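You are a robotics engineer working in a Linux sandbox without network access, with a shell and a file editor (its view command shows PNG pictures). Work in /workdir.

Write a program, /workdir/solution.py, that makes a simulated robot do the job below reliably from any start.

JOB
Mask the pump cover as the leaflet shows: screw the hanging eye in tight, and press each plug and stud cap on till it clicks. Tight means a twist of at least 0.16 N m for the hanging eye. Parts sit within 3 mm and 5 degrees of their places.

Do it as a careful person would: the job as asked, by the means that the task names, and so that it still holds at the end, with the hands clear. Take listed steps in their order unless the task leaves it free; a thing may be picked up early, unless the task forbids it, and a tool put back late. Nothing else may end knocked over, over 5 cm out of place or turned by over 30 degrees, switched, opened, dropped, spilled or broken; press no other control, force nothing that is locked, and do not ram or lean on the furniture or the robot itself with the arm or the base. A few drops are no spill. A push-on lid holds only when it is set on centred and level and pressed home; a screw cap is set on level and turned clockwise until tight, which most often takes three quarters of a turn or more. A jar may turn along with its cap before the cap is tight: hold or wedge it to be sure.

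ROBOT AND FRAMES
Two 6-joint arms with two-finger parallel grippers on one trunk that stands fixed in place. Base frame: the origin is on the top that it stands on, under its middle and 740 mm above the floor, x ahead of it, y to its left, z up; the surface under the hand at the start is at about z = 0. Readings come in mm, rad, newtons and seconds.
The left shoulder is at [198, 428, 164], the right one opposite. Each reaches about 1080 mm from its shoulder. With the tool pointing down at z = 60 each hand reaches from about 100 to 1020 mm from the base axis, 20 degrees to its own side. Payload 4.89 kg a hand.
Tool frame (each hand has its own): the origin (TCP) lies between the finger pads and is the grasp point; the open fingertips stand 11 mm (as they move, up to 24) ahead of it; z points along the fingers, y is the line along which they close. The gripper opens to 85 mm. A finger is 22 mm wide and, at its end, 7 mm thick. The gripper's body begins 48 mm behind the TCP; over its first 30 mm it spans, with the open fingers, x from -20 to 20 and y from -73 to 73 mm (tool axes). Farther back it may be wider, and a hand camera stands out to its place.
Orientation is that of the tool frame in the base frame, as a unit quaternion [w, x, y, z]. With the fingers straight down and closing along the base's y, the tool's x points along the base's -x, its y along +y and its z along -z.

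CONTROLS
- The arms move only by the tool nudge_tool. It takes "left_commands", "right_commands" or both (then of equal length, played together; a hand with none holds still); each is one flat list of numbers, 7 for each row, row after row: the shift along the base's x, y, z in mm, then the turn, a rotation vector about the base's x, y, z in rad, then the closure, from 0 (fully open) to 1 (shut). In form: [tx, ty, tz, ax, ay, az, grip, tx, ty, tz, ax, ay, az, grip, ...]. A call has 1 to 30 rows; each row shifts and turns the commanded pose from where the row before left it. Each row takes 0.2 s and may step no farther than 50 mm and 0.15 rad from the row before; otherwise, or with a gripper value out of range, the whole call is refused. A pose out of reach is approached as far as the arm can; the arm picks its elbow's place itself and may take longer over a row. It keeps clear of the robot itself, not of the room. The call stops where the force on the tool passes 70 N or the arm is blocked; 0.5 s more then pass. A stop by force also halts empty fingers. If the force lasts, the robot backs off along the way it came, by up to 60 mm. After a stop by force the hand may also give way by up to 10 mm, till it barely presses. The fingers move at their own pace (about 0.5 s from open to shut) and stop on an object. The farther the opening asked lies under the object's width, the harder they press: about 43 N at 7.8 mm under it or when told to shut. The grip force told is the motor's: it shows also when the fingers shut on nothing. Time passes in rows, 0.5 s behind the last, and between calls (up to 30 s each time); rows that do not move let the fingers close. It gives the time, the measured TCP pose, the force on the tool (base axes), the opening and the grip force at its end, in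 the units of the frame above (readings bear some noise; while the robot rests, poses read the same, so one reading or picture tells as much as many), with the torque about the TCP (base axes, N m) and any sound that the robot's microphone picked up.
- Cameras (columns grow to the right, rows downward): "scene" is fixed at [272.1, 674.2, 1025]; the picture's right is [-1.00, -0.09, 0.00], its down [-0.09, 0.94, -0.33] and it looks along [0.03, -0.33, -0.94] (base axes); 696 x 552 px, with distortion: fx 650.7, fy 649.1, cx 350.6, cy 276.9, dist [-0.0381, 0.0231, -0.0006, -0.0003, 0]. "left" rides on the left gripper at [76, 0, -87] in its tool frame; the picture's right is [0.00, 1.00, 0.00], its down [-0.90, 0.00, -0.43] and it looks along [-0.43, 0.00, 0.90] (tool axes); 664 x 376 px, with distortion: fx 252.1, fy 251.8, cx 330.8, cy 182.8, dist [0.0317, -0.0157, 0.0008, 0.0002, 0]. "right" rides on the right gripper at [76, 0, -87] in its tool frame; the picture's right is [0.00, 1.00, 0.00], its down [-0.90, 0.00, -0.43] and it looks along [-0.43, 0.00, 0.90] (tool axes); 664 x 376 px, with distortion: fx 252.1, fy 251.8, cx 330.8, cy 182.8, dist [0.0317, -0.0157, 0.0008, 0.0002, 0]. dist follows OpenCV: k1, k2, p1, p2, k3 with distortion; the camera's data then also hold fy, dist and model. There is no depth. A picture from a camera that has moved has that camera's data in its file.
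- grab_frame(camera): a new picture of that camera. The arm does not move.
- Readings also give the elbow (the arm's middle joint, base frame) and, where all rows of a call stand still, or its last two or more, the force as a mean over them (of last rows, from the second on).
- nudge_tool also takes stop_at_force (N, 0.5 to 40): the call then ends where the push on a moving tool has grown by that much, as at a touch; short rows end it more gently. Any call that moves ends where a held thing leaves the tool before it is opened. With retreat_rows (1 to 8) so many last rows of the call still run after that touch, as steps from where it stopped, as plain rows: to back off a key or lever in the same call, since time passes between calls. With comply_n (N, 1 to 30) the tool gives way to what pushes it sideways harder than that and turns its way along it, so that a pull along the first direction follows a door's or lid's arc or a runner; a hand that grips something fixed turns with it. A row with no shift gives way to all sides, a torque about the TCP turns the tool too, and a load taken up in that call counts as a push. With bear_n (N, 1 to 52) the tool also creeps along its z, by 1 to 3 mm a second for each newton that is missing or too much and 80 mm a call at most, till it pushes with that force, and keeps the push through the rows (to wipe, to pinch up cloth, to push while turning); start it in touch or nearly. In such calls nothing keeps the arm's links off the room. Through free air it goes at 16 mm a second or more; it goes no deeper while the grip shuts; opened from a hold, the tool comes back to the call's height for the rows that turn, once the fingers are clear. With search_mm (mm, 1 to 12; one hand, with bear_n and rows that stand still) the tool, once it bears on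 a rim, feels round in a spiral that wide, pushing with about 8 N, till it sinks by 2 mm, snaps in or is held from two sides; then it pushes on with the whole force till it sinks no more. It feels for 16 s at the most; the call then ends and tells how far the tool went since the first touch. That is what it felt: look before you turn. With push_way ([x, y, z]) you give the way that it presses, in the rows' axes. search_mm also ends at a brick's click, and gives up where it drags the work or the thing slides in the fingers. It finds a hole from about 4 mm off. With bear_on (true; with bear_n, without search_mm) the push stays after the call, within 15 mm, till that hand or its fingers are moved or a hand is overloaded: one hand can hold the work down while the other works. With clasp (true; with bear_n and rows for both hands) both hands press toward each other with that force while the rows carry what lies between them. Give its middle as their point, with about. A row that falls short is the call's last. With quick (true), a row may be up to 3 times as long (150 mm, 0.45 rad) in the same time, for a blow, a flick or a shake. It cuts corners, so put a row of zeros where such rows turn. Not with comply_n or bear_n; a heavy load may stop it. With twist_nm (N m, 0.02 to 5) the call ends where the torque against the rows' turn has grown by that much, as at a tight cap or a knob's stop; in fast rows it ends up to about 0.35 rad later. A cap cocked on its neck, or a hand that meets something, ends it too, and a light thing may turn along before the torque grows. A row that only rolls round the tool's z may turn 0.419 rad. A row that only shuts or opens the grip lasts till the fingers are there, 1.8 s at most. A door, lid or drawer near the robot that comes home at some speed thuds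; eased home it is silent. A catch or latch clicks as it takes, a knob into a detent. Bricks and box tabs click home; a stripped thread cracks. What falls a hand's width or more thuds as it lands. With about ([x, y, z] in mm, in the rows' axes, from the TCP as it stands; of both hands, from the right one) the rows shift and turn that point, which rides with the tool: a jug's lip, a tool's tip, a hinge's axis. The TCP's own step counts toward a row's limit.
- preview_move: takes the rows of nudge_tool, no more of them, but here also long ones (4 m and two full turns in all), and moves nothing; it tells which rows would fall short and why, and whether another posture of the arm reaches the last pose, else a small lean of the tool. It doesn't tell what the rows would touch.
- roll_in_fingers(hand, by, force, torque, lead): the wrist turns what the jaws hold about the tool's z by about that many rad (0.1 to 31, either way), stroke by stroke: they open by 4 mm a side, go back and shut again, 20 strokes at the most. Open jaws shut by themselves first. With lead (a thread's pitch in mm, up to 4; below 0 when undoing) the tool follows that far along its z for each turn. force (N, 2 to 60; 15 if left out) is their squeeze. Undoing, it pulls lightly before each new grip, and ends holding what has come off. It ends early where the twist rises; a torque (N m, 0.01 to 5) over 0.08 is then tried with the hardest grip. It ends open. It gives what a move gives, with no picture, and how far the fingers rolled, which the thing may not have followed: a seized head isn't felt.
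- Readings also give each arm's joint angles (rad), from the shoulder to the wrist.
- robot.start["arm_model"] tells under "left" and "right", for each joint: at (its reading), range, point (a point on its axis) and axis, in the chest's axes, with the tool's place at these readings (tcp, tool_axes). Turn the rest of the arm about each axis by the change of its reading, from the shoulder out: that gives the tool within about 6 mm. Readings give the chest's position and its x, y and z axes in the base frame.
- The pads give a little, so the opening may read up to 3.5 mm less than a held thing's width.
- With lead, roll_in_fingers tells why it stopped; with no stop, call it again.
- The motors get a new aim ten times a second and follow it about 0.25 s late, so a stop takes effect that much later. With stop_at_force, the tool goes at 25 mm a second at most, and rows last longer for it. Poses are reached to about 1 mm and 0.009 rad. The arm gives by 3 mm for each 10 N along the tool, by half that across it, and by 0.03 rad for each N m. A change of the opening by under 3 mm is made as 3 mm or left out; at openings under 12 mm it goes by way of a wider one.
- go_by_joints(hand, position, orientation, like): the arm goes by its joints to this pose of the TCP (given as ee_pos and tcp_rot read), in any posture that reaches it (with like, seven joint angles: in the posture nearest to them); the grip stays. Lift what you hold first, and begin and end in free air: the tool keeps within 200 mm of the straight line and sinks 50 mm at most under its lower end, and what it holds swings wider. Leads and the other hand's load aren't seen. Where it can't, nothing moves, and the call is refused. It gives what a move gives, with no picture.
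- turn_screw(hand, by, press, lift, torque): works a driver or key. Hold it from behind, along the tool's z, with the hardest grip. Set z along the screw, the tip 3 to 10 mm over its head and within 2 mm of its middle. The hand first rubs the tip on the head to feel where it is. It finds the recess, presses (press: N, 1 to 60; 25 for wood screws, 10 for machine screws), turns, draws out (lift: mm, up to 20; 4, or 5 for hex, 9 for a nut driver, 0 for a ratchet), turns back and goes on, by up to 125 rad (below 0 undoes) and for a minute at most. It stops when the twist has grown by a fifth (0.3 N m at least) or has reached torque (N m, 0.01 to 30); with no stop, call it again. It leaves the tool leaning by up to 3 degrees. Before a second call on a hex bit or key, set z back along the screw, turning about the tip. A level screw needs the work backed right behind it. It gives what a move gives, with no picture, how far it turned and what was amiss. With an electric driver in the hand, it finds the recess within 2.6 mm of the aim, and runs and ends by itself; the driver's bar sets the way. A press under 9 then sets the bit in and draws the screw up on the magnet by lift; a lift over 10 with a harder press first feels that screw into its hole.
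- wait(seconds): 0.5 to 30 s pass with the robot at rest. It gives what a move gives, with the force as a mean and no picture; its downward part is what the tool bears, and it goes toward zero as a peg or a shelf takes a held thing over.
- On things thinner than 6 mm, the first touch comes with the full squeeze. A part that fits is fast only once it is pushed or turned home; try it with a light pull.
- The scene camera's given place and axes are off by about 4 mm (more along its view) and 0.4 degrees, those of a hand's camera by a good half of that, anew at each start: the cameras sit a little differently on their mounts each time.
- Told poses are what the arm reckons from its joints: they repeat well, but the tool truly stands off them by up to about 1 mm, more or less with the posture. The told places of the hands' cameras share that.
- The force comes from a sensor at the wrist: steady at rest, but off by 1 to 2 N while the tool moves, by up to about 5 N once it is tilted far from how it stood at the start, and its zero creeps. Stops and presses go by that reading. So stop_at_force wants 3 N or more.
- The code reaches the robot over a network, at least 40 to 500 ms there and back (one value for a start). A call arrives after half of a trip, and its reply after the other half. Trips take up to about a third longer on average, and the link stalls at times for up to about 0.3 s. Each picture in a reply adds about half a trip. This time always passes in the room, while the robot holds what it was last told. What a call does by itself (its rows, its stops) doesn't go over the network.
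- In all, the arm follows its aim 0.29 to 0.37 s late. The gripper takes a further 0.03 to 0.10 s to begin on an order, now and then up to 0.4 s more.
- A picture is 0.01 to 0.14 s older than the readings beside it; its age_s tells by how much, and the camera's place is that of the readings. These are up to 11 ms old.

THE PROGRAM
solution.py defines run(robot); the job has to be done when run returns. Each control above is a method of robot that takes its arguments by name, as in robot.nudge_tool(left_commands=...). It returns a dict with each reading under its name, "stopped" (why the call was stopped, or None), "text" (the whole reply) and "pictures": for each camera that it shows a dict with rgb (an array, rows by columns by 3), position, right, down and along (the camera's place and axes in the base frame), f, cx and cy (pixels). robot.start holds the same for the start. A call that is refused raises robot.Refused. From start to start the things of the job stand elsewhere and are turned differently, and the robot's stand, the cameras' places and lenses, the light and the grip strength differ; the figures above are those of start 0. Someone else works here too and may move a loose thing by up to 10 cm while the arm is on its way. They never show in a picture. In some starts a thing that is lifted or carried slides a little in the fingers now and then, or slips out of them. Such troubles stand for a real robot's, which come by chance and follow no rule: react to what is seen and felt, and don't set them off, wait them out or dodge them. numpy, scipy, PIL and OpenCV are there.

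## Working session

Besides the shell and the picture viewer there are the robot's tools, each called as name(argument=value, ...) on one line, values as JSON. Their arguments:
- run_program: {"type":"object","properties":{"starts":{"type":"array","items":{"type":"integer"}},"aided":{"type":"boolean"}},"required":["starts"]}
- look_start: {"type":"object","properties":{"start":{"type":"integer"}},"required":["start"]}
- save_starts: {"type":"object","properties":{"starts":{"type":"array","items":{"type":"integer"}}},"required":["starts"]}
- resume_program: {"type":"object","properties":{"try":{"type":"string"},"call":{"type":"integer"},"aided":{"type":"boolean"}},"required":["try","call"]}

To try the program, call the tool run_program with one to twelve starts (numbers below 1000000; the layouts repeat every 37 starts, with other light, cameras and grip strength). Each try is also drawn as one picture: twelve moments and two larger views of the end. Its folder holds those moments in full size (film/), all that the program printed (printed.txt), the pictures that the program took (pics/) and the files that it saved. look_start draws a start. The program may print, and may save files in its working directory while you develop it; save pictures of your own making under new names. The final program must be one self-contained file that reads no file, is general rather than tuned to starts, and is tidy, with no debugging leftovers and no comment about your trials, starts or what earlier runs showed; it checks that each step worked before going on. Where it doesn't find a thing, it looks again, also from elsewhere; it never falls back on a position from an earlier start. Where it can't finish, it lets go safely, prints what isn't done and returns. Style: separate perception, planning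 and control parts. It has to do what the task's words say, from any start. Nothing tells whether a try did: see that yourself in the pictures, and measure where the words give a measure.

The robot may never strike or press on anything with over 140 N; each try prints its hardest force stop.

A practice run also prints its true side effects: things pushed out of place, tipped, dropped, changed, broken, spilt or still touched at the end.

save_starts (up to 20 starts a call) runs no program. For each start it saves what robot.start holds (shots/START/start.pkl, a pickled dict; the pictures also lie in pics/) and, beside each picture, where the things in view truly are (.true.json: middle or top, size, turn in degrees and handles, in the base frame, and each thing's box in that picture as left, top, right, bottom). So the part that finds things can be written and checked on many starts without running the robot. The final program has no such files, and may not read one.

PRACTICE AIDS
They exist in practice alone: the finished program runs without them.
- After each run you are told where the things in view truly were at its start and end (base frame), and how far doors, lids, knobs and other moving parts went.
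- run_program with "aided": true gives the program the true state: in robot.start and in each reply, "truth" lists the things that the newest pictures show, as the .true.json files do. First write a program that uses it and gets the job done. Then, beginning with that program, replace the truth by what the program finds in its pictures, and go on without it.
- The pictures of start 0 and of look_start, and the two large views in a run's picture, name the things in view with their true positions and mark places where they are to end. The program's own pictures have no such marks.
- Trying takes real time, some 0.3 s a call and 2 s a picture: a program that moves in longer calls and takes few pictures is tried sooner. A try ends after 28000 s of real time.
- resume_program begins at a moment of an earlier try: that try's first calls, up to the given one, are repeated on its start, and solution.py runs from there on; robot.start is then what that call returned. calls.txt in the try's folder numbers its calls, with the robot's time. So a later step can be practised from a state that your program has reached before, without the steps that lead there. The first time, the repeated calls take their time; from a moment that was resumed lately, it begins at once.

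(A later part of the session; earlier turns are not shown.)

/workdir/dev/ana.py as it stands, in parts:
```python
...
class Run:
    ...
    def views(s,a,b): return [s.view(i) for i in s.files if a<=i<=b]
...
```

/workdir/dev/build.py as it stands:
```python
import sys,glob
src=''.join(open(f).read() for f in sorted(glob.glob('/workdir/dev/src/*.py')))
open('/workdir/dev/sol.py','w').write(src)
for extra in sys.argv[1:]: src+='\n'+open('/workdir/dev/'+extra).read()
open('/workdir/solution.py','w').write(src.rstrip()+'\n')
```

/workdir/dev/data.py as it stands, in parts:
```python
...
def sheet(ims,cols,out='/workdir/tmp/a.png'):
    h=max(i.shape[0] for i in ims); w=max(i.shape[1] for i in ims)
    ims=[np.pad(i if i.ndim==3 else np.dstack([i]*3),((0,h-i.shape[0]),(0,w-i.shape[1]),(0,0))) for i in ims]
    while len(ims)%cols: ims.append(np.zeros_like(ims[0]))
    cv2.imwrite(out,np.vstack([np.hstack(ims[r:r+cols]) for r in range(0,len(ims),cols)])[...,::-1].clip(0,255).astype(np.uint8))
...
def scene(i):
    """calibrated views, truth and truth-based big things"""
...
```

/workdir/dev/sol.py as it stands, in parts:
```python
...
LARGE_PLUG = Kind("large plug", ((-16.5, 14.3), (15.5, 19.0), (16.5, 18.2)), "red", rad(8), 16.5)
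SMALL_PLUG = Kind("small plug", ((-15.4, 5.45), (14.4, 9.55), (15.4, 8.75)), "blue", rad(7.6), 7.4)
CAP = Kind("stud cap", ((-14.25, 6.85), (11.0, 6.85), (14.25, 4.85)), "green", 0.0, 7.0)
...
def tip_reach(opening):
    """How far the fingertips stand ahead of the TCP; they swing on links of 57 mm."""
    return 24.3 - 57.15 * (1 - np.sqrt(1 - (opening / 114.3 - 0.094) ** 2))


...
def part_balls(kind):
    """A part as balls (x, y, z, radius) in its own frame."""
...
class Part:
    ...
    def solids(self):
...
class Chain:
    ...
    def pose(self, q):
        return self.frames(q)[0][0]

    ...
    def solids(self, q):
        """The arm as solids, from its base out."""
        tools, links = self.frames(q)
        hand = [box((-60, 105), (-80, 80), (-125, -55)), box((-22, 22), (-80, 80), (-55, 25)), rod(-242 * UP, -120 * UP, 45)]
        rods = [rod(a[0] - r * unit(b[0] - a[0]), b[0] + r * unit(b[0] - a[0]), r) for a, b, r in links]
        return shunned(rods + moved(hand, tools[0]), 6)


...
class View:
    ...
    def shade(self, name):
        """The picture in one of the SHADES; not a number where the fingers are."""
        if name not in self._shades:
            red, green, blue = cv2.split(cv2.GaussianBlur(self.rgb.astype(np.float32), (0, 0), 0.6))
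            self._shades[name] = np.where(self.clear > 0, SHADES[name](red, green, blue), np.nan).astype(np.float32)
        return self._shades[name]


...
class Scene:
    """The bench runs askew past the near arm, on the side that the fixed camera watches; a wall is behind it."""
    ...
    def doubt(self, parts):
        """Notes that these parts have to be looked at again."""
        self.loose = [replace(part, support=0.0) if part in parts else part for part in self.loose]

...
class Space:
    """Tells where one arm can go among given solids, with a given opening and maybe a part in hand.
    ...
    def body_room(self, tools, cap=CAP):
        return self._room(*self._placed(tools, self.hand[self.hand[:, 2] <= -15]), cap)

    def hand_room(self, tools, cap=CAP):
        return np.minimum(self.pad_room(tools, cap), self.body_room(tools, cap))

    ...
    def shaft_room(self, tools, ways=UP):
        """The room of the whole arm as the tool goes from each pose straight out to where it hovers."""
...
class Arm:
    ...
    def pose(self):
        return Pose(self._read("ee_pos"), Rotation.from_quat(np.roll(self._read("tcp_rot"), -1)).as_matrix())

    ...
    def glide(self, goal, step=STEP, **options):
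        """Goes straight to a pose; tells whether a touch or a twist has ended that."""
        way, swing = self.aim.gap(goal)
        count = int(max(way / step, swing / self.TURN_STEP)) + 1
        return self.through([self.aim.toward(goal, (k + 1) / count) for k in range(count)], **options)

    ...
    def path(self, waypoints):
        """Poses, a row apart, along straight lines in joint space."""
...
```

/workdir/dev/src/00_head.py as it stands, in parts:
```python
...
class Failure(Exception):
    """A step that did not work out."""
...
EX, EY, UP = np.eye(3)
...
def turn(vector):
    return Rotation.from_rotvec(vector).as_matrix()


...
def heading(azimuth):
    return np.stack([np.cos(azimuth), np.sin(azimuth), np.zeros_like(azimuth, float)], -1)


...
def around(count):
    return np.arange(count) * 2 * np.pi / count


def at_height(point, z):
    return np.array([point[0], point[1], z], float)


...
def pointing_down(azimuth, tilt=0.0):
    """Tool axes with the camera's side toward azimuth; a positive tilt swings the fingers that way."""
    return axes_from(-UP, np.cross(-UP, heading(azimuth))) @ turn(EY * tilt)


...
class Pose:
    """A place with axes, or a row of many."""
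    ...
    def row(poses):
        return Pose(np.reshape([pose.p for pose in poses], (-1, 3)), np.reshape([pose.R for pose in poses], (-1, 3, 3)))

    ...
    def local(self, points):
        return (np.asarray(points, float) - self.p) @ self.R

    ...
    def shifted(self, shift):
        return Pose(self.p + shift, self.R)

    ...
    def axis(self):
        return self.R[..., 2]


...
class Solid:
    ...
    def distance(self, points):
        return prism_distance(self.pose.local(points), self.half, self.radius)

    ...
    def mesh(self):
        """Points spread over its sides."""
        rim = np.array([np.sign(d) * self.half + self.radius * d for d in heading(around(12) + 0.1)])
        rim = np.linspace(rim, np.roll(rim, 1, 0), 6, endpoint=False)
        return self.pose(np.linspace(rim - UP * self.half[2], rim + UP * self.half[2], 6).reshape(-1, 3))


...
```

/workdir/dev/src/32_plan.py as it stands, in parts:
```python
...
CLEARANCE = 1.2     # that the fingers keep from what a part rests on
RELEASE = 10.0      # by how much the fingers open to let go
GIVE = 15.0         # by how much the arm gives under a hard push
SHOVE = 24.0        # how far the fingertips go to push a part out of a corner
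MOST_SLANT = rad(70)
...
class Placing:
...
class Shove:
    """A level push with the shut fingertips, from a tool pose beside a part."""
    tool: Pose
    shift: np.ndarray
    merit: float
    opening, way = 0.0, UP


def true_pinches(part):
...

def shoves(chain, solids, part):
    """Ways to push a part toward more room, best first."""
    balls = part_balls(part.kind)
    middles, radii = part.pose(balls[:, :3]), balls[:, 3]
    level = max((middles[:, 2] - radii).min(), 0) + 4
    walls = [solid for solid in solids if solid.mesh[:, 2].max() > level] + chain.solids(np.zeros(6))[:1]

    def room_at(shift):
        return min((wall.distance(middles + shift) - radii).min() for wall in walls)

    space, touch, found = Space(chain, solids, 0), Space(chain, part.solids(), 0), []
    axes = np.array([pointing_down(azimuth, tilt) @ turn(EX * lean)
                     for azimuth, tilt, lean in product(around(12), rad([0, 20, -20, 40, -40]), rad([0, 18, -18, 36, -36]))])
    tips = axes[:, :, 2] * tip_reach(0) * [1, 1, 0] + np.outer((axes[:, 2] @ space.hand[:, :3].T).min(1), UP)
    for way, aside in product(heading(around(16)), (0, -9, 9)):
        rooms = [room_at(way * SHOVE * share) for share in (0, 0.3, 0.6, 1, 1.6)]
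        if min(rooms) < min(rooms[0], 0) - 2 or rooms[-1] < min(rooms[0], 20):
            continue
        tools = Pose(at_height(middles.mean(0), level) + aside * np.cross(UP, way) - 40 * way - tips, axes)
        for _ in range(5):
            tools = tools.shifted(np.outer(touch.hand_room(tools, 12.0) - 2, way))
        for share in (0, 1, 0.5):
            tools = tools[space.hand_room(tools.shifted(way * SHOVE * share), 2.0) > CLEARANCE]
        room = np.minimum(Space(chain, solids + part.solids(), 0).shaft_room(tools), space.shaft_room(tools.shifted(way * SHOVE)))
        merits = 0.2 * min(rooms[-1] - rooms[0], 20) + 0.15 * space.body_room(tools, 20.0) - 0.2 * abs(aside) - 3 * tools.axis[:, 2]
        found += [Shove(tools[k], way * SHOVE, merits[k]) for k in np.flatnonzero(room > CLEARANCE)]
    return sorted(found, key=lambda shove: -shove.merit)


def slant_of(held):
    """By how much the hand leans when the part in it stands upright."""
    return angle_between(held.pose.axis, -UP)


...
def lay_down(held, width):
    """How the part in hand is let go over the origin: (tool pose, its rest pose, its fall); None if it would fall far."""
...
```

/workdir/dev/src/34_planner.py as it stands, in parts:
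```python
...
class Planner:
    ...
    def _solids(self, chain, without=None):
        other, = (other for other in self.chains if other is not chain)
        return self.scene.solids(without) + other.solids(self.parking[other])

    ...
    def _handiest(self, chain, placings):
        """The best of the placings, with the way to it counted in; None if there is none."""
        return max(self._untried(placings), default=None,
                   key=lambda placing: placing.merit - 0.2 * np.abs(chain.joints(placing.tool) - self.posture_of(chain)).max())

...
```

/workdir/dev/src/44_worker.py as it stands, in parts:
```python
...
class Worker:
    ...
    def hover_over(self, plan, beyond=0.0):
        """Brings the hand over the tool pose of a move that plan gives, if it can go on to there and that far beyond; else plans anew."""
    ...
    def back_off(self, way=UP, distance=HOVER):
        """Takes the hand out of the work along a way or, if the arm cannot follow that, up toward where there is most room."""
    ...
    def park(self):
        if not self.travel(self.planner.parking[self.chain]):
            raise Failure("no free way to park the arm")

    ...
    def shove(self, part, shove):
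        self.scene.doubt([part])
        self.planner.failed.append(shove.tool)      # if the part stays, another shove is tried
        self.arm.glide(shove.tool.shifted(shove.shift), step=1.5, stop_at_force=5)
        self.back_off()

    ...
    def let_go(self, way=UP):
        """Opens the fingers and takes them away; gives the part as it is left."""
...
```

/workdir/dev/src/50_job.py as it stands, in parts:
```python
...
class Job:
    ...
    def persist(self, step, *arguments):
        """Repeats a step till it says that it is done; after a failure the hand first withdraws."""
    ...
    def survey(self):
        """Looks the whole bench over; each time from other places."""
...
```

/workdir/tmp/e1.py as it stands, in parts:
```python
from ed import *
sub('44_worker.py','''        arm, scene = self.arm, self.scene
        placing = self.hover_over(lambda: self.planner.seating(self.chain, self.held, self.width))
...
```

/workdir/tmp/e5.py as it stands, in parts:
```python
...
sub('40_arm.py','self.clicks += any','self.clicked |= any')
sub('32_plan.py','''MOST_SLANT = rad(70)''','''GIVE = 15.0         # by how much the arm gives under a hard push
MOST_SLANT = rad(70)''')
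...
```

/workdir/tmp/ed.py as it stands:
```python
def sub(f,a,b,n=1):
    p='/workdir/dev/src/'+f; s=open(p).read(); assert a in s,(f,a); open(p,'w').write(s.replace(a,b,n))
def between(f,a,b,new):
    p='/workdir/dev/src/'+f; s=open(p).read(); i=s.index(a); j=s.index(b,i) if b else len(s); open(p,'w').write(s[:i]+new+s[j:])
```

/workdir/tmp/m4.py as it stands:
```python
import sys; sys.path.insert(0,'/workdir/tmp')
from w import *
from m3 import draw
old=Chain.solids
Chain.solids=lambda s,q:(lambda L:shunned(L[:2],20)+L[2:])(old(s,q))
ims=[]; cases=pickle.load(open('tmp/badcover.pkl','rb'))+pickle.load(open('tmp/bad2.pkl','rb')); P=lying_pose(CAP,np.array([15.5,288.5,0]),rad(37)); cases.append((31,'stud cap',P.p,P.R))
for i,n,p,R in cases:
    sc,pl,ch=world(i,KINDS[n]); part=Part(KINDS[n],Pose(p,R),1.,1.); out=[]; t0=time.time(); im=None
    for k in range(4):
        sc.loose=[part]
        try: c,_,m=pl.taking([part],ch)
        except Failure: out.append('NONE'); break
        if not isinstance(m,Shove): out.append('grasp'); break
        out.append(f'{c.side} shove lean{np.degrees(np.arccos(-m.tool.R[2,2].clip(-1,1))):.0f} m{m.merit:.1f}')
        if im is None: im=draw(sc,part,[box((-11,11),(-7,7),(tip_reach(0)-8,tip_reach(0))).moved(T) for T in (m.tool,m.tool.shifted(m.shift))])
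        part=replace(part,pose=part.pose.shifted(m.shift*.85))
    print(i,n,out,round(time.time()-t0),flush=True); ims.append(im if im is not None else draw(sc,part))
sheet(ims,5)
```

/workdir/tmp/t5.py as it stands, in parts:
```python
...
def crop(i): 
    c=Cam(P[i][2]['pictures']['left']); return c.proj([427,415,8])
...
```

View /workdir/tmp/a.png

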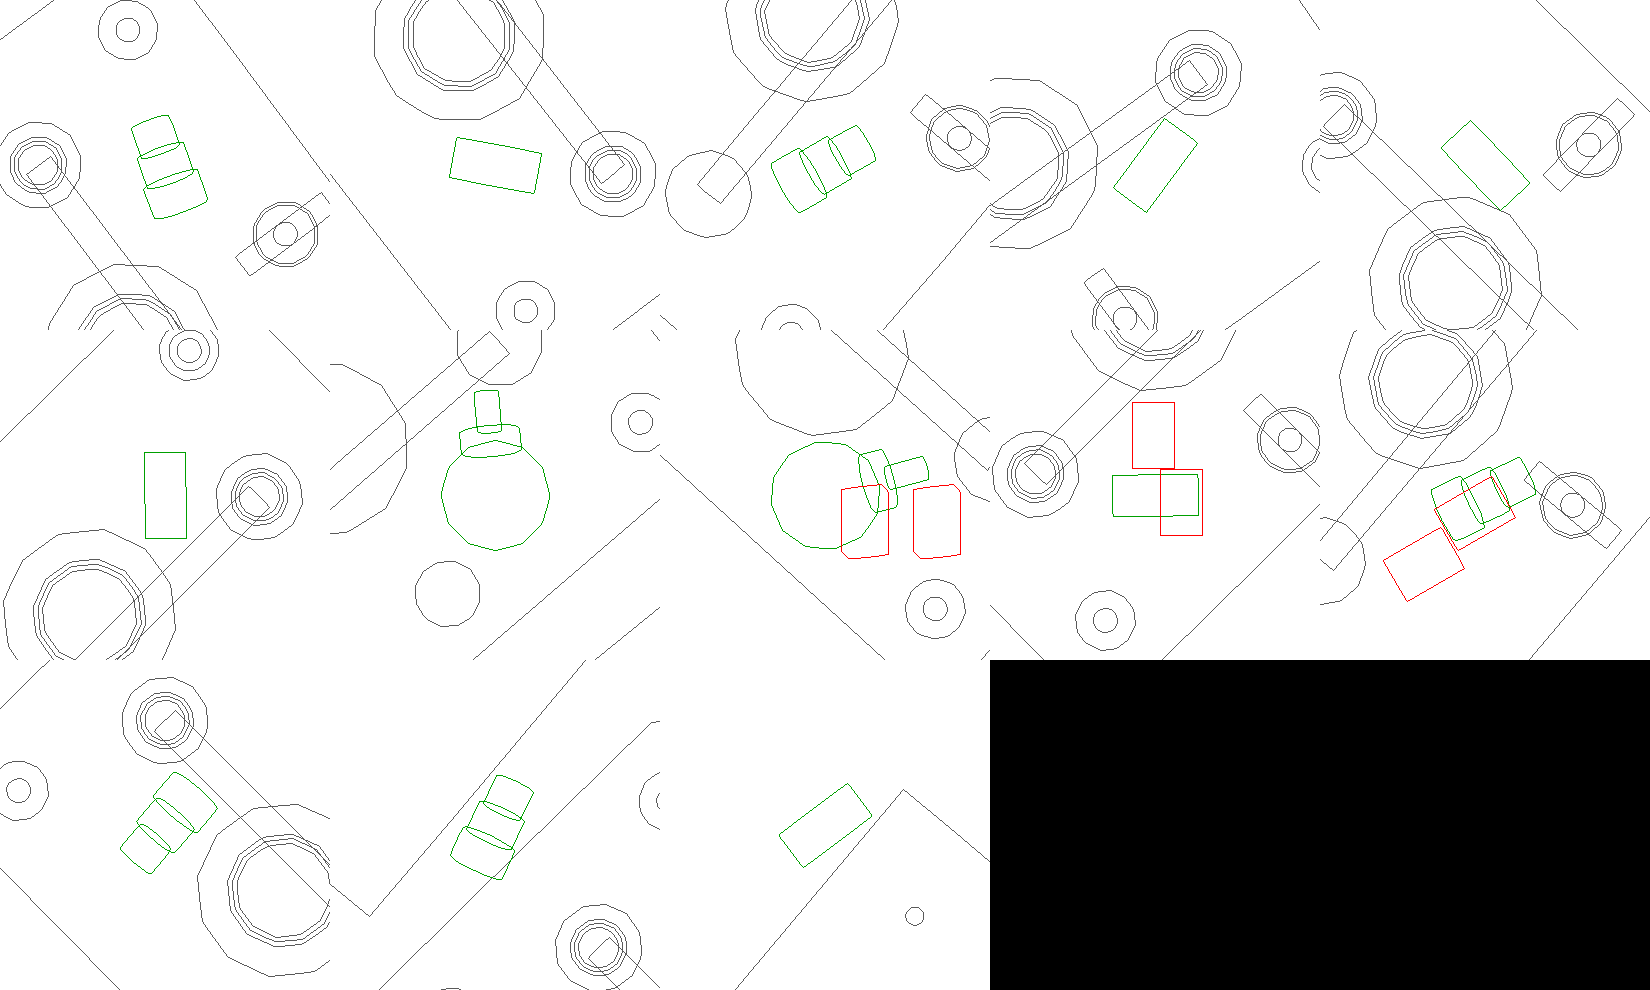

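```bash
cd /workdir/tmp && export OMP_NUM_THREADS=1 && cat > e6.py <<'EOF'
from ed import *
sub('32_plan.py','''    shift: np.ndarray
    merit: float
    opening, way = 0.0, UP
''','''    shift: np.ndarray
    merit: float
    way: np.ndarray
    opening = 0.0
''')
between('32_plan.py','def shoves(','def slant_of(','''def shoves(chain, solids, part):
    """Ways to push a part toward more room, best first."""
    balls = part_balls(part.kind)
    middles, radii = part.pose(balls[:, :3]), balls[:, 3]
    low, high = (middles[:, 2] - radii).min() + 4, (middles[:, 2] + radii).max() - 4
    walls = [solid for solid in solids if solid.mesh[:, 2].max() > low] + chain.solids(np.zeros(6))[:1]

    def room_at(shift):
        return min((wall.distance(middles + shift) - radii).min() for wall in walls)

    space, touch, before = (Space(chain, chosen, 0) for chosen in (solids, part.solids(), solids + part.solids()))
    rng, found = np.random.default_rng(0), []
    for line in heading(around(24)):
        rooms = [room_at(line * SHOVE * share) for share in (0, 0.4, 0.8, 1.6)]
        if min(rooms) < min(rooms[0], 0) - 2:
            continue
        azimuth, tilt, lean, aside, height = rng.uniform((0, -1, -0.9, -14, low), (2 * np.pi, 1, 0.9, 14, high + 4), (900, 5)).T
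        axes = turn(np.outer(azimuth, UP)) @ pointing_down(0.0) @ turn(np.outer(tilt, EY) + np.outer(lean, EX))
        tips = axes[:, :, 2] * tip_reach(0) * [1, 1, 0] + np.outer((axes[:, 2] @ space.hand[:, :3].T).min(1) - height.clip(low, high), UP)
        tools = Pose(at_height(middles.mean(0) - 40 * line, 0) + np.outer(aside, np.cross(UP, line)) - tips, axes)
        for _ in range(4):
            tools = tools.shifted(np.outer(touch.hand_room(tools, 20.0) - 2, line))
        tools = tools[touch.hand_room(tools.shifted(7 * line), 2.0) < -1]
        for share in (0, 1, 0.5):
            tools = tools[space.hand_room(tools.shifted(line * SHOVE * share), 2.0) > CLEARANCE]
        merits = 0.4 * min(rooms[-1], 25) + 0.15 * space.body_room(tools, 20.0) - 3 * tools.axis[:, 2] - 0.3 * touch.hand_room(tools.shifted(9 * line))
        for ways in (np.tile(UP, (len(merits), 1)), -tools.axis):
            room = np.minimum(before.shaft_room(tools, ways), space.shaft_room(tools.shifted(line * SHOVE), ways))
            found += [Shove(tools[k], line * SHOVE, merits[k], ways[k]) for k in np.flatnonzero(room > CLEARANCE)]
    return sorted(found, key=lambda shove: -shove.merit)


''')
sub('32_plan.py','SHOVE = 24.0','SHOVE = 18.0')
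sub('44_worker.py','''step=1.5, stop_at_force=5)
        self.back_off()''','''step=1.5, stop_at_force=5)
        self.back_off(shove.way)''')
EOF
python3 e6.py && cd .. && python3 dev/build.py && sed -i 's/shunned(L\[:2\],20)/shunned(L[:3],22)/' tmp/m4.py && timeout 570 python3 tmp/m4.py
```

```text
22 small plug ['right shove lean47 m13.4', 'grasp'] 41
24 stud cap ['left shove lean47 m5.3', 'grasp'] 27
5 small plug ['left shove lean53 m11.3', 'grasp'] 18
20 stud cap ['NONE'] 18
26 stud cap ['right shove lean15 m6.4', 'right shove lean17 m5.8', 'right shove lean15 m8.4', 'grasp'] 67
7 stud cap ['NONE'] 29
16 hanging eye ['left shove lean23 m10.1', 'grasp'] 23
17 hanging eye ['right shove lean48 m14.4', 'grasp'] 17
13 stud cap ['left shove lean23 m14.6', 'grasp'] 26
5 small plug ['left shove lean28 m7.9', 'grasp'] 23
8 small plug ['NONE'] 19
29 small plug ['right shove lean16 m7.2', 'right shove lean16 m7.2', 'right shove lean9 m7.6', 'grasp'] 43
31 stud cap ['grasp'] 9
```

```bash
cd /workdir && cat dev/x_drop.py; echo; echo ----; cat dev/x_dropa.py
```

```text
_stand=Worker.stand_in_seat; _DROPPED=set()
class _Done(Exception): pass
def _drop(self):
    kind=self.held.kind
    if kind in _DROPPED or kind not in _DROP_KINDS: return _stand(self)
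    _DROPPED.add(kind); arm=self.arm
    placing=self.hover_over(lambda: self.planner.seating(self.chain,self.held,self.width))
    rng=np.random.default_rng(int(abs(self.scene.cover.p[0])*100))
    for _ in range(20):
        goal=arm.aim.shifted(self.scene.cover.R@[rng.choice([-1,1])*rng.uniform(15,55),rng.uniform(-12,0),0]-UP*rng.uniform(0,35))
        if self.space(self.width+RELEASE).room(self.chain.joints(goal)[None])[0]>3 and arm.can_follow([goal]): arm.glide(goal,step=8); break
    arm.set_opening(self.width+RELEASE); arm.rest(); arm.set_opening(0)
    raise Failure('dropped on purpose')
Worker.stand_in_seat=_drop

----
_DROP_KINDS=(EYE,)
def _run(robot):
    job=Job(robot); job.far.arm.glide(job.far.arm.aim.shifted(UP*140),step=15); job.far.park()
    for _ in range(6):
        try: job.fit_next(EYE)
        except Failure: job.worker.withdraw()
        if _DROPPED: break
    aim=[p for p in job.scene.loose_of(EYE) if not p.support][0].pose.p
    job.worker.views_of(aim); _t('views done')
    T=[t for n,a,r in _LOG[-9:] for t in r.get('truth',[]) if t['name']=='hanging eye']
    if T: job.worker.views_of(np.array(T[-1]['centre'],float))
```

```bash
cd /workdir && cat > dev/x_nook.py <<'EOF'
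_stand=Worker.stand_in_seat; _DROPPED=set()
def _drop(self):
    kind=self.held.kind; key=len(self.scene.fitted); arm=self.arm
    if key in _DROPPED or kind is LARGE_PLUG or _ONLY: return _stand(self)
    _DROPPED.add(key); rng=np.random.default_rng(int(abs(self.scene.cover.p[0])*100)+key)
    spot=self.scene.cover([rng.choice([-1,1])*rng.uniform(28,46),rng.choice([22,22,-28]),0]); spot[2]=0
    if self.scene.cover.local(spot)[1]<0: spot=self.scene.cover([np.sign(self.scene.cover.local(spot)[0])*45,-24,0])
    tool=lay_down(self.held,self.width)[0]; sp=Space(self.chain,self.planner._solids(self.chain),self.width+RELEASE); P=[]
    for z in range(14,70,4):
        T=Pose.row([Pose(spot+UP*z,turn(UP*a)) for a in around(24)])@tool; P+=[Placing(T[k],sp.opening,-z) for k in np.flatnonzero(sp.shaft_room(T)>2)]
    placing=self.hover_over(lambda: self.planner._handiest(self.chain,P)); arm.glide(placing.tool,step=4,stop_at_force=5)
    self.scene.doubt([self.let_go()]); raise Failure(f'dropped on purpose {placing.merit}')
Worker.stand_in_seat=_drop; _ONLY=[]
def _jr(self):
    self.far.arm.glide(self.far.arm.aim.shifted(UP * max(400 - self.far.arm.pose.p[2], 0)), step=15); self.far.park(); self.survey()
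    if norm(self.scene.cover.p[:2]-[315,276])<4:
        _ONLY.append(1); old=Scene.loose_of
        Scene.loose_of=lambda s,k:[p for p in old(s,k) if k is not CAP or min(norm(p.pose.p[:2]-q) for q in ([178,46],[251,124],[199,357]))>12]
        return self.persist(self.fit_next,CAP)
    for kind in (LARGE_PLUG,SMALL_PLUG,SMALL_PLUG,CAP,CAP): self.persist(self.fit_next,kind)
Job.run=_jr
EOF
python3 dev/build.py x_record.py x_nook.py
```

```text
(no output)
```

run_program(starts=[68,1,2,3,5,8], aided=true)

```text
start 68: the program ran to its end; ended at 449 s after 250 calls; force stops 0; side effects: none; picture: runs/036_start68/film.png
truly, at the start (base frame, mm): pump cover middle [315.0, 276.0, 25.0], turned -124.0 degrees; large plug middle [614.0, 327.0, 17.0], turned 161.0 degrees; small plug middle [533.0, 495.0, 7.0], turned 138.0 degrees; small plug middle [291.0, 457.0, 7.0], turned -169.0 degrees; stud cap middle [199.0, 357.0, 7.0], turned -59.0 degrees; stud cap middle [251.0, 124.0, 7.0], turned -9.0 degrees; stud cap middle [178.0, 46.0, 7.0], turned 167.0 degrees; hanging eye middle [481.0, 353.0, 8.0], turned -36.0 degrees; leaflet middle [430.0, 27.0, 133.0], turned -127.0 degrees; plug block middle [431.0, 445.0, 11.0], turned -135.0 degrees
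truly, at the end (base frame, mm): pump cover middle [315.0, 276.0, 25.0], turned -124.0 degrees; large plug middle [614.0, 327.0, 17.0], turned 161.0 degrees; small plug middle [533.0, 495.0, 7.0], turned 138.0 degrees; small plug middle [291.0, 457.0, 7.0], turned -169.0 degrees; stud cap middle [199.0, 357.0, 7.0], turned -59.0 degrees; stud cap middle [251.0, 124.0, 7.0], turned -9.0 degrees; stud cap middle [322.0, 376.0, 30.0], turned -17.0 degrees; stud cap middle [178.0, 46.0, 7.0], turned 167.0 degrees; hanging eye middle [481.0, 353.0, 8.0], turned -36.0 degrees; plug block middle [431.0, 445.0, 11.0], turned -135.0 degrees; peg board middle [49.0, 216.0, 11.0], turned -130.0 degrees; leaflet middle [430.0, 27.0, 133.0], turned -127.0 degrees
Not done: 1 x hanging eye.
Not done: 1 x large plug.
Not done: 2 x small plug.
Not done: 3 x stud cap.
wall 778 cpu 328 calls 251 failures ['hover_over no free way for the arm']

start 1: the program ran to its end; ended at 656 s after 410 calls; force stops 0; side effects: none; picture: runs/036_start1/film.png
truly, at the start (base frame, mm): pump cover middle [332.0, 190.0, 25.0], turned 129.0 degrees; large plug middle [456.0, 269.0, 17.0], turned 113.0 degrees; small plug middle [356.0, 357.0, 7.0], turned 5.0 degrees; small plug middle [206.0, 317.0, 7.0], turned -70.0 degrees; stud cap middle [126.0, 178.0, 7.0], turned 21.0 degrees; stud cap middle [217.0, 271.0, 7.0], turned -111.0 degrees; stud cap middle [120.0, 226.0, 7.0], turned -132.0 degrees; stud cap middle [288.0, 367.0, 7.0], turned -89.0 degrees; hanging eye middle [427.0, 415.0, 8.0], turned 96.0 degrees; leaflet middle [504.0, -2.0, 133.0], turned -136.0 degrees; peg board middle [159.0, 103.0, 11.0], turned -135.0 degrees
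truly, at the end (base frame, mm): pump cover middle [332.0, 190.0, 25.0], turned 129.0 degrees; large plug middle [341.0, 198.0, 53.0], turned 95.0 degrees; small plug middle [375.0, 138.0, 42.0], turned 15.0 degrees; small plug middle [289.0, 243.0, 42.0], turned 21.0 degrees; stud cap middle [126.0, 178.0, 7.0], turned 21.0 degrees; stud cap middle [290.0, 205.0, 19.0], turned -89.0 degrees; stud cap middle [426.0, 156.0, 30.0], turned 91.0 degrees; stud cap middle [316.0, 289.0, 30.0], turned 72.0 degrees; hanging eye middle [427.0, 415.0, 8.0], turned 96.0 degrees; plug block middle [533.0, 388.0, 11.0], turned -145.0 degrees; peg board middle [159.0, 103.0, 11.0], turned -135.0 degrees; leaflet middle [504.0, -2.0, 133.0], turned -136.0 degrees
Not done: 1 x hanging eye.
Not done: 2 x stud cap.
wall 744 cpu 142 calls 411 failures ['fit_next dropped on purpose -22', 'fit_next dropped on purpose -14', 'fit_next dropped on purpose -14', 'fit_next dropped on purpose -34']

start 2: the program ran to its end; ended at 971 s after 540 calls; force stops 0; side effects: none; picture: runs/036_start2/film.png
truly, at the start (base frame, mm): pump cover middle [286.0, 193.0, 25.0], turned -135.0 degrees; large plug middle [215.0, 309.0, 17.0], turned 153.0 degrees; small plug middle [455.0, 557.0, 7.0], turned 43.0 degrees; small plug middle [529.0, 415.0, 7.0], turned -16.0 degrees; stud cap middle [146.0, 169.0, 7.0], turned -118.0 degrees; stud cap middle [410.0, 169.0, 7.0], turned 37.0 degrees; stud cap middle [108.0, -30.0, 7.0], turned -119.0 degrees; hanging eye middle [312.0, 381.0, 8.0], turned 57.0 degrees; leaflet middle [521.0, 37.0, 133.0], turned -127.0 degrees; plug block middle [363.0, 448.0, 11.0], turned -124.0 degrees; peg board middle [63.0, 117.0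, 11.0], turned -134.0 degrees
truly, at the end (base frame, mm): pump cover middle [286.0, 193.0, 25.0], turned -135.0 degrees; large plug middle [278.0, 202.0, 53.0], turned 154.0 degrees; small plug middle [334.0, 241.0, 42.0], turned 38.0 degrees; small plug middle [238.0, 145.0, 42.0], turned -152.0 degrees; stud cap middle [302.0, 242.0, 19.0], turned 102.0 degrees; stud cap middle [262.0, 96.0, 30.0], turned 115.0 degrees; stud cap middle [383.0, 218.0, 30.0], turned 119.0 degrees; stud cap middle [294.0, 274.0, 19.0], turned -73.0 degrees; hanging eye middle [312.0, 381.0, 8.0], turned 57.0 degrees; leaflet middle [521.0, 37.0, 133.0], turned -127.0 degrees; plug block middle [363.0, 448.0, 11.0], turned -124.0 degrees; peg board middle [63.0, 117.0, 11.0], turned -134.0 degrees
Not done: 1 x hanging eye.
Not done: 2 x stud cap.
wall 1082 cpu 242 calls 541 failures ['fit_next dropped on purpose -34', 'fit_next dropped on purpose -38', 'pick the fingers missed the stud cap', 'fit_next dropped on purpose -46', 'fit_next dropped on purpose -42']

start 3: the program ran to its end; ended at 1103 s after 595 calls; force stops 0; side effects: none; picture: runs/036_start3/film.png
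truly, at the start (base frame, mm): pump cover middle [277.0, 255.0, 25.0], turned 43.0 degrees; large plug middle [590.0, 423.0, 17.0], turned -156.0 degrees; small plug middle [512.0, 332.0, 7.0], turned -116.0 degrees; small plug middle [498.0, 471.0, 7.0], turned -2.0 degrees; stud cap middle [322.0, 147.0, 7.0], turned 118.0 degrees; stud cap middle [213.0, 354.0, 7.0], turned -2.0 degrees; stud cap middle [67.0, 243.0, 19.0], turned -110.0 degrees; hanging eye middle [297.0, 577.0, 8.0], turned 151.0 degrees; leaflet middle [523.0, 88.0, 133.0], turned -151.0 degrees; plug block middle [360.0, 519.0, 11.0], turned -116.0 degrees
truly, at the end (base frame, mm): pump cover middle [277.0, 255.0, 25.0], turned 43.0 degrees; large plug middle [285.0, 246.0, 53.0], turned 171.0 degrees; small plug middle [327.0, 301.0, 42.0], turned -61.0 degrees; small plug middle [227.0, 209.0, 42.0], turned -12.0 degrees; stud cap middle [248.0, 159.0, 30.0], turned -138.0 degrees; stud cap middle [126.0, 312.0, 7.0], turned 14.0 degrees; stud cap middle [292.0, 295.0, 19.0], turned 13.0 degrees; stud cap middle [375.0, 276.0, 30.0], turned 86.0 degrees; hanging eye middle [297.0, 577.0, 8.0], turned 151.0 degrees; leaflet middle [523.0, 88.0, 133.0], turned -151.0 degrees; plug block middle [360.0, 519.0, 11.0], turned -116.0 degrees; peg board middle [45.0, 190.0, 11.0], turned -164.0 degrees
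Not done: 1 x hanging eye.
Not done: 2 x stud cap.
wall 1239 cpu 312 calls 596 failures ['fit_next dropped on purpose -46', 'fit_next dropped on purpose -38', 'fit_next dropped on purpose -42', "hover_over a move fell short: stopped in row 25 (right hand): the arm was blocked (arm near the robot's body); the commanded pose is now the measured one", 'fit_next dropped on purpose -42']

start 5: the program ran to its end; ended at 718 s after 462 calls; force stops 0; side effects: none; picture: runs/036_start5/film.png
truly, at the start (base frame, mm): pump cover middle [314.0, 204.0, 25.0], turned -130.0 degrees; large plug middle [488.0, 262.0, 17.0], turned 178.0 degrees; small plug middle [326.0, 468.0, 7.0], turned -114.0 degrees; small plug middle [309.0, 397.0, 7.0], turned -85.0 degrees; stud cap middle [177.0, -47.0, 7.0], turned 38.0 degrees; stud cap middle [55.0, 143.0, 7.0], turned 178.0 degrees; stud cap middle [119.0, 174.0, 7.0], turned 84.0 degrees; stud cap middle [112.0, 137.0, 15.0], turned 131.0 degrees; hanging eye middle [550.0, 407.0, 8.0], turned -172.0 degrees; leaflet middle [576.0, 79.0, 133.0], turned -129.0 degrees; plug block middle [455.0, 386.0, 11.0], turned -140.0 degrees; peg board middle [133.0, 66.0, 11.0], turned -139.0 degrees
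truly, at the end (base frame, mm): pump cover middle [314.0, 204.0, 25.0], turned -130.0 degrees; large plug middle [304.0, 212.0, 53.0], turned 77.0 degrees; small plug middle [270.0, 152.0, 42.0], turned -118.0 degrees; small plug middle [357.0, 257.0, 42.0], turned 79.0 degrees; stud cap middle [298.0, 106.0, 30.0], turned -81.0 degrees; stud cap middle [408.0, 238.0, 30.0], turned 92.0 degrees; stud cap middle [119.0, 174.0, 7.0], turned 84.0 degrees; stud cap middle [261.0, 184.0, 19.0], turned -165.0 degrees; hanging eye middle [550.0, 407.0, 8.0], turned -172.0 degrees; plug block middle [455.0, 386.0, 11.0], turned -140.0 degrees; leaflet middle [576.0, 79.0, 133.0], turned -129.0 degrees; peg board middle [133.0, 66.0, 11.0], turned -139.0 degrees
Not done: 1 x hanging eye.
Not done: 2 x stud cap.
wall 835 cpu 174 calls 463 failures ['fit_next dropped on purpose -14', 'fit_next dropped on purpose -14', 'fit_next dropped on purpose -42', 'fit_next dropped on purpose -18']

start 8: the program ran to its end; ended at 792 s after 476 calls; force stops 0; side effects: none; picture: runs/036_start8/film.png
truly, at the start (base frame, mm): pump cover middle [283.0, -212.0, 25.0], turned -45.0 degrees; large plug middle [13.0, -133.0, 17.0], turned 139.0 degrees; small plug middle [85.0, -227.0, 7.0], turned -16.0 degrees; small plug middle [175.0, -349.0, 7.0], turned -81.0 degrees; stud cap middle [227.0, -296.0, 7.0], turned -44.0 degrees; stud cap middle [558.0, -356.0, 7.0], turned 9.0 degrees; stud cap middle [484.0, -395.0, 19.0], turned 147.0 degrees; stud cap middle [381.0, -491.0, 7.0], turned 162.0 degrees; hanging eye middle [346.0, -100.0, 8.0], turned 33.0 degrees; leaflet middle [488.0, -10.0, 133.0], turned -37.0 degrees; plug block middle [120.0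, -64.0, 11.0], turned -45.0 degrees
truly, at the end (base frame, mm): pump cover middle [283.0, -212.0, 25.0], turned -45.0 degrees; large plug middle [275.0, -221.0, 53.0], turned 143.0 degrees; small plug middle [331.0, -260.0, 42.0], turned -3.0 degrees; small plug middle [235.0, -164.0, 42.0], turned 4.0 degrees; stud cap middle [276.0, -175.0, 32.0], turned -127.0 degrees; stud cap middle [268.0, -166.0, 19.0], turned 73.0 degrees; stud cap middle [380.0, -237.0, 30.0], turned -62.0 degrees; stud cap middle [308.0, -309.0, 30.0], turned -113.0 degrees; hanging eye middle [346.0, -100.0, 8.0], turned 33.0 degrees; peg board middle [432.0, -397.0, 11.0], turned -56.0 degrees; plug block middle [120.0, -64.0, 11.0], turned -45.0 degrees; leaflet middle [488.0, -10.0, 133.0], turned -37.0 degrees
Not done: 1 x hanging eye.
Not done: 2 x stud cap.
wall 887 cpu 177 calls 477 failures ['fit_next dropped on purpose -38', 'fit_next dropped on purpose -18', 'fit_next dropped on purpose -42', 'fit_next dropped on purpose -26']
```

```bash
cd /workdir && grep -h -c SHOVE runs/036*/trace.txt; grep -E "taking|!!|shove|inspect|no way" runs/036_start68/trace.txt | cut -c1-190; echo; grep -E "SHOVE|!!|shove|no way" runs/036_start{2,3}/trace.txt | cut -c1-220; grep -B6 -A6 "arm was blocked" runs/036_start3/trace.txt | cut -c1-200
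```

```text
0
0
0
0
2
0
[36] taking right <green [ 14.2 287.9   7. ] az-138 el0 s0.63 l0.61> relay tilt24 slant90 w28/40 m8.5 (8s)
[62] inspect <green [ 15.4 288.5   7. ] az37 el0 s0.90 l0.63> 
[62] taking right <green [ 15.4 288.5   7. ] az37 el0 s0.90 l0.63> relay tilt-12 slant90 w28/40 m8.7 axial (5s)
[67] no way right [ 19.5 283.1  70.6]
[67] taking right <green [ 15.4 288.5   7. ] az37 el0 s0.90 l0.63> relay tilt12 slant90 w28/40 m8.7 axial (6s)
[72] no way right [ 19.5 283.1  70.6]
[72] taking right <green [ 15.4 288.5   7. ] az37 el0 s0.90 l0.63> relay tilt-24 slant90 w28/40 m8.1 (5s)
[77] no way right [ 15.9 287.8  73. ]
[77] taking right <green [ 15.4 288.5   7. ] az37 el0 s0.90 l0.63> relay tilt24 slant90 w28/40 m8.1 (5s)
[82] no way right [ 15.9 287.8  73. ]
[82] taking right <green [ 15.4 288.5   7. ] az37 el0 s0.90 l0.63> relay tilt45 slant79 w31/43 m8.1 (5s)
[87] no way right [ 22.3 283.1  70.9]
[87] taking right <green [ 15.4 288.5   7. ] az37 el0 s0.90 l0.63> relay tilt-39 slant81 w31/43 m8.1 (6s)
[92] no way right [ 21.2 283.9  71.3]
[92] taking right <green [ 15.4 288.5   7. ] az37 el0 s0.90 l0.63> relay tilt32 slant82 w31/43 m7.9 (5s)
[97] no way right [ 19.8 285.   71.9]
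[97] taking right <green [ 15.4 288.5   7. ] az37 el0 s0.90 l0.63> relay tilt-24 slant84 w31/43 m7.8 axial (5s)
[102] no way right [ 32.6 275.   68.2]
[102] !! hover_over no free way for the arm
[106] taking right <green [ 15.4 288.5   7. ] az37 el0 s0.90 l0.63> relay tilt-39 slant90 w28/34 m6.0 (9s)
[115] inspect <green [ 15.6 288.4   7. ] az37 el0 s0.88 l0.63> 
[115] taking right <green [ 15.6 288.4   7. ] az37 el0 s0.88 l0.63> relay tilt-39 slant90 w28/34 m5.7 (5s)
[120] no way right [ 18.7 284.3  72.1]
[120] taking right <green [ 15.6 288.4   7. ] az37 el0 s0.88 l0.63> relay tilt39 slant90 w28/34 m5.7 (5s)
[125] no way right [ 18.7 284.3  72.1]
[125] taking right <green [ 15.6 288.4   7. ] az37 el0 s0.88 l0.63> SHOVE [ -0.6 266.2  36.5] by[ 0. 18.  0.] lean17 m15.3 (11s)
[132] shove None 
[141] inspect <green [ 17.9 291.2   7. ] az34 el0 s0.81 l0.65> 
[141] taking right <green [ 17.9 291.2   7. ] az34 el0 s0.81 l0.65> relay tilt24 slant84 w31/43 m8.1 (10s)
[150] inspect <green [ 17.8 291.5   7. ] az34 el0 s0.77 l0.65> 
[150] taking right <green [ 17.8 291.5   7. ] az34 el0 s0.77 l0.65> SHOVE [ 15.8 267.9  35.1] by[-4.7 17.4  0. ] lean38 m15.1 (9s)
[157] shove None 
[166] inspect <green [ 12.3 302.    7. ] az33 el0 s0.90 l0.63> 
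[166] taking left <green [ 12.3 302.    7. ] az33 el0 s0.90 l0.63> relay tilt57 slant147 w14/20 m6.6 
[192] inspect <green [ 12.5 301.2   7. ] az32 el0 s0.87 l0.62> 
[192] taking left <green [ 12.5 301.2   7. ] az32 el0 s0.87 l0.62> relay tilt57 slant147 w14/20 m6.2 
[199] no way left [182.   44.4  69.4]
[199] no way left [353.6 646.9  69.4]
[199] no way left [429.5 645.5  69.4]
[199] no way left [424.3 646.9  69.4]
[199] no way left [344.5 641.6  69.4]
[199] no way left [415.2 641.6  69.4]
[199] no way left [574.7 394.1  69.4]
[207] taking left <green [353.6 636.3   7.2] az-60 el0 s0.87 l1.00> direct tilt39 slant51 w14/26 m15.7 (3s)
[216] inspect <green [353.4 636.2   7. ] az-60 el0 s0.88 l0.63> 
[216] taking left <green [353.4 636.2   7. ] az-60 el0 s0.88 l0.63> direct tilt39 slant51 w14/26 m15.5 (3s)

runs/036_start2/trace.txt:[99] !! fit_next dropped on purpose -34
runs/036_start2/trace.txt:[184] !! fit_next dropped on purpose -38
runs/036_start2/trace.txt:[283] !! pick the fingers missed the stud cap
runs/036_start2/trace.txt:[342] !! fit_next dropped on purpose -46
runs/036_start2/trace.txt:[450] !! fit_next dropped on purpose -42
runs/036_start3/trace.txt:[97] !! fit_next dropped on purpose -46
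runs/036_start3/trace.txt:[205] !! fit_next dropped on purpose -38
runs/036_start3/trace.txt:[289] !! fit_next dropped on purpose -42
runs/036_start3/trace.txt:[408] no way right [141.8 316.4  70.2]
runs/036_start3/trace.txt:[413] no way right [135.8 314.9  72. ]
runs/036_start3/trace.txt:[418] no way right [139.2 315.7  72. ]
runs/036_start3/trace.txt:[423] no way right [135.3 314.7  72.9]
runs/036_start3/trace.txt:[428] no way right [135.3 314.7  72.9]
runs/036_start3/trace.txt:[433] no way right [129.5 313.3  71.1]
runs/036_start3/trace.txt:[438] no way right [128.8 313.1  68.6]
runs/036_start3/trace.txt:[440] !! hover_over a move fell short: stopped in row 25 (right hand): the arm was blocked (arm near the robot's body); the commanded pose is now the measured one
runs/036_start3/trace.txt:[506] !! fit_next dropped on purpose -42
[428] no way right [135.3 314.7  72.9]
[428] taking right <green [125.3 312.2   7. ] az14 el0 s0.87 l0.62> relay tilt45 slant45 w14/26 m9.8 (5s)
[433] no way right [129.5 313.3  71.1]
[433] taking right <green [125.3 312.2   7. ] az14 el0 s0.87 l0.62> relay tilt57 slant33 w14/26 m9.4 (5s)
[438] no way right [128.8 313.1  68.6]
[438] taking right <green [125.3 312.2   7. ] az14 el0 s0.87 l0.62> relay tilt-24 slant90 w28/40 m8.6 (6s)
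[440] !! hover_over a move fell short: stopped in row 25 (right hand): the arm was blocked (arm near the robot's body); the commanded pose is now the measured one
[444] taking left <green [ 67.4 243.3  19. ] az-165 el0 s0.87 l0.64> relay tilt-45 slant45 w14/26 m9.1 (23s)
[461] fit_cover d[ 0.9  0.3 -0. ] 0.27 s0.70 n1332 
[461] calibrate [277.6 255.3  -0. ] yaw42.60 s0.70 n1332 mount[-2.   0.5 -1.1] 
[470] review  
[470] inspect <green [ 67.8 243.4  19. ] az-166 el0 s0.85 l0.66> 
[470] taking left <green [ 67.8 243.4  19. ] az-166 el0 s0.85 l0.66> relay tilt45 slant90 w28/40 m8.8 (5s)
```

```bash
cd /workdir && export OMP_NUM_THREADS=1 && cat tmp/a3.py; python3 tmp/a3.py 036_3 436 446 right 2>&1 | cut -c1-250; python3 - <<'EOF'
import sys; sys.path.insert(0,'/workdir/dev')
from ana import *
R=Run('036_3'); print(R.log[440][2]['text']); print(R.log[439][2]['text'])
last=None
for i,(n,a,r) in enumerate(R.log):
    for t in r.get('truth',[]):
        if t['name']=='peg board' and t['centre']!=last: print(i,t['centre']); last=t['centre']
EOF
grep -E "SHOVE|shove|inspect" runs/036_start5/trace.txt | cut -c1-200
```

```text
import sys; sys.path.insert(0,'/workdir/dev')
from ana import *
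R=Run(sys.argv[1]); lo,hi=int(sys.argv[2]),int(sys.argv[3])
for i in range(lo,hi+1):
    n,a,r=R.log[i]
    if n=='grab_frame': print(i,'pic'); continue
    if n=='preview_move': continue
    side=([k.split('_')[0] for k in a if 'commands' in k] or [sys.argv[4] if len(sys.argv)>4 else 'left'])[0]
    rows=np.reshape(a.get(side+'_commands',[0]*7),(-1,7)); o={k:v for k,v in a.items() if 'commands' not in k}
    heard=[l for l in r['text'].splitlines() if l.startswith('heard')]
    print(i,f"t{r['time']:.1f}",n[:5],len(rows),rows[:,:3].sum(0).round(1),f'rot{np.degrees(norm(rows[:,3:6],axis=1).sum()):.0f}',o or '',np.array(r[side+'_ee_pos']),'F',np.array(r[side+'_ft_force']),'w',r[side+'_gripper_width'],(r['stopped'] or '')[:50],*heard)
440 t793.1 nudge 28 [-77.1   2.8 -17.9] rot200  [152.9 318.4  89.5] F [ 1.1 -0.2  0.8] w 40.7 stopped in row 25 (right hand): the arm was blocke
441 t794.4 wait 1 [0 0 0] rot0 {'seconds': 0.5} [153.1 318.4  89.4] F [ 1.  -0.4  0.7] w 40.7 
442 t795.7 nudge 1 [0. 0. 0.] rot0  [153.1 318.4  89.4] F [ 0.8 -0.4  0.7] w 50.8 
444 t798.0 nudge 6 [ 0.  0. 45.] rot0  [153.  318.3 134.8] F [0.6 0.2 0.4] w 50.8 
446 t825.9 nudge 18 [-121.6 -534.8  502.3] rot21  [  31.  -216.5  636.5] F [-0.6 -0.3  0.4] w 84.8 
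time: 793.1
left_ee_pos: [-232.9, 318.1, 667.9]
left_tcp_rot: [0.002, 0.924, 0.382, 0.0]
left_ft_force: [0.0, -0.6, 0.1]
left_moment: [0.07, 0.0, 0.0]
left_gripper_width: 85.3
left_grip_force: 0.1
left_joint angles: [2.363, -0.099, 0.0, 0.703, 0.604, 1.574, 0.005]
left_elbow: [85.1, 455.1, 587.2]
right_ee_pos: [152.9, 318.4, 89.5]
right_tcp_rot: [0.059, -0.537, 0.827, 0.156]
right_ft_force: [1.1, -0.2, 0.8]
right_moment: [-0.03, 0.11, 0.01]
right_gripper_width: 40.7
right_grip_force: 0.1
right_joint angles: [1.204, 0.599, 0.0, 1.585, 2.464, 1.389, 0.08]
right_elbow: [139.0, -194.2, 515.0]
right joints allow a turn about the tool's z of: [2.967, -3.142]
chest position: [-0.1, 0.0, 164.0]
chest axes: [[1.0, 0.0, 0.0], [0.0, 1.0, 0.0], [0.0, 0.0, 1.0]]
stops so far: 1
stopped in row 25 (right hand): the arm was blocked (arm near the robot's body); the commanded pose is now the measured one
every row is in reach
11 [45.0, 190.0, 11.0]
[45] inspect <red [482.6 259.5  34.2] az34 el-53 s0.32 l0.55> 
[68] inspect <red [489.9 239.5  16.5] az55 el8 s0.85 l0.58> 
[107] inspect <blue [308.5 397.7   7.4] az165 el8 s0.89 l0.63> (3s)
[130] inspect <blue [389.2 566.5   7.4] az-2 el8 s0.84 l0.63> 
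[156] inspect <blue [359.  225.1  19.4] az-57 el8 s0.68 l0.62> 
[165] inspect <blue [358.9 224.9  19.4] az-57 el8 s0.68 l0.61> 
[206] inspect <blue [325.7 468.8   7.4] az137 el8 s0.87 l0.63> 
[230] inspect <blue [441.8 583.7   7.4] az29 el8 s0.85 l0.63> 
[256] inspect <blue [352.5 214.9  19.4] az-14 el8 s0.71 l0.64> 
[265] inspect <blue [352.5 214.8  19.4] az-15 el8 s0.70 l0.64> 
[305] inspect <green [111.7 138.1  15.3] az-49 el42 s0.88 l0.63> 
[340] inspect <green [261.5 184.9  19. ] az-75 el0 s0.80 l0.64> 
[349] inspect <green [177.1 -45.9   7. ] az38 el0 s0.93 l0.62> 
[391] inspect <green [ 56.1 143.1   7. ] az178 el0 s0.90 l0.62> 
[417] inspect <green [310.9 165.1  19. ] az-72 el0 s0.72 l0.64> (4s)
[426] inspect <green [310.9 165.4  19. ] az-72 el0 s0.71 l0.65> (4s)
```

```bash
cd /workdir && export OMP_NUM_THREADS=1 && mkdir -p keep/036_start5 && cp runs/036_start5/pics/*.png keep/036_start5/ && head -22 runs/036_start5/trace.txt | cut -c1-420; python3 - <<'EOF'
import sys; sys.path.insert(0,'/workdir/dev')
from ana import *
R=Run('036_5'); V=R.views(36,45); p=np.array([488,262,17.])
ims=[crop(v,p,50,330) for v in V]
for v in V:
    s=np.nan_to_num(v.shade('red')); v.rgb=np.dstack([s*255]*3).clip(0,255).astype(np.uint8); ims.append(crop(v,p,50,330))
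sheet(ims,len(V))
EOF
```

```text
[36] fit_cover d[-2.3 -0.1 -0. ] 0.21 s0.85 n3220 
[36] calibrate [313.8 205.   -0. ] yaw-129.76 s0.85 n3220 mount[-0.9 -2.8 -1.5] 
[36] standing_part <steel [355.  171.8  49.5] az-18 el82 s0.32 l1.00> d[ 1.1 -0.  -8.5] (4s)
[36] review <steel [548.6 415.4   6.6] az96 el-10 s0.63 l0.50> <red [488.6 263.4  16.9] az0 el90 s0.83 l0.54> <blue [326.5 469.1   7.4] az137 el8 s0.79 l0.62> <blue [308.5 398.1   7.4] az166 el8 s0.83 l0.61> <green [ 55.9 143.6   7. ] az179 el0 s0.83 l0.60> <green [111.8 138.3  15.3] az-46 el45 s0.84 l0.59> <green [177.1 -46.4   7. ] az38 el0 s0.89 l0.59> <green [119.6 174.9   7. ] az83 el0 s0.85 l0.59> (18s)
[36] taking left <red [488.6 263.4  16.9] az0 el90 s0.83 l0.54> direct tilt0 slant0 w38/50 m16.7 (4s)
[45] review  
[45] inspect <red [482.6 259.5  34.2] az34 el-53 s0.32 l0.55> 
[45] taking left <red [482.6 259.5  34.2] az34 el-53 s0.32 l0.55> relay tilt0 slant143 w38/50 m10.8 
[52] pick w35.7 
[52] laying [495.1 248.4  26.2] m16.4 lean61 (7s)
[59] lay None (7s)
[59] taking left <red [495.4 247.3  22.9] az-120 el8 s0.32 l1.00> direct tilt-39 slant43 w38/50 m16.3 
[68] review  
[68] inspect <red [489.9 239.5  16.5] az55 el8 s0.85 l0.58> 
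[68] taking left <red [489.9 239.5  16.5] az55 el8 s0.85 l0.58> direct tilt-24 slant58 w38/50 m16.4 
[75] pick w35.7 
[75] seating [308.4 202.4  80.5] m5.4 lean58 seat1 
[78] fit_cover d[ 0.8 -0.4  0. ] 0.21 s0.87 n72 
[80] lead_in True off[-0.3 -0.1 -0.7] F[-2.4  2.3  2.9] 
[89] fit_cover d[-0.8  0.6 -0. ] 0.21 s0.77 n739 
[89] standing_part <red [303.6 212.2  52.7] az49 el86 s0.87 l1.00> d[-1.  -0.7 -1.3] 
[89] pressing left [304.6 213.   94.5] m1.0 lean0 
```

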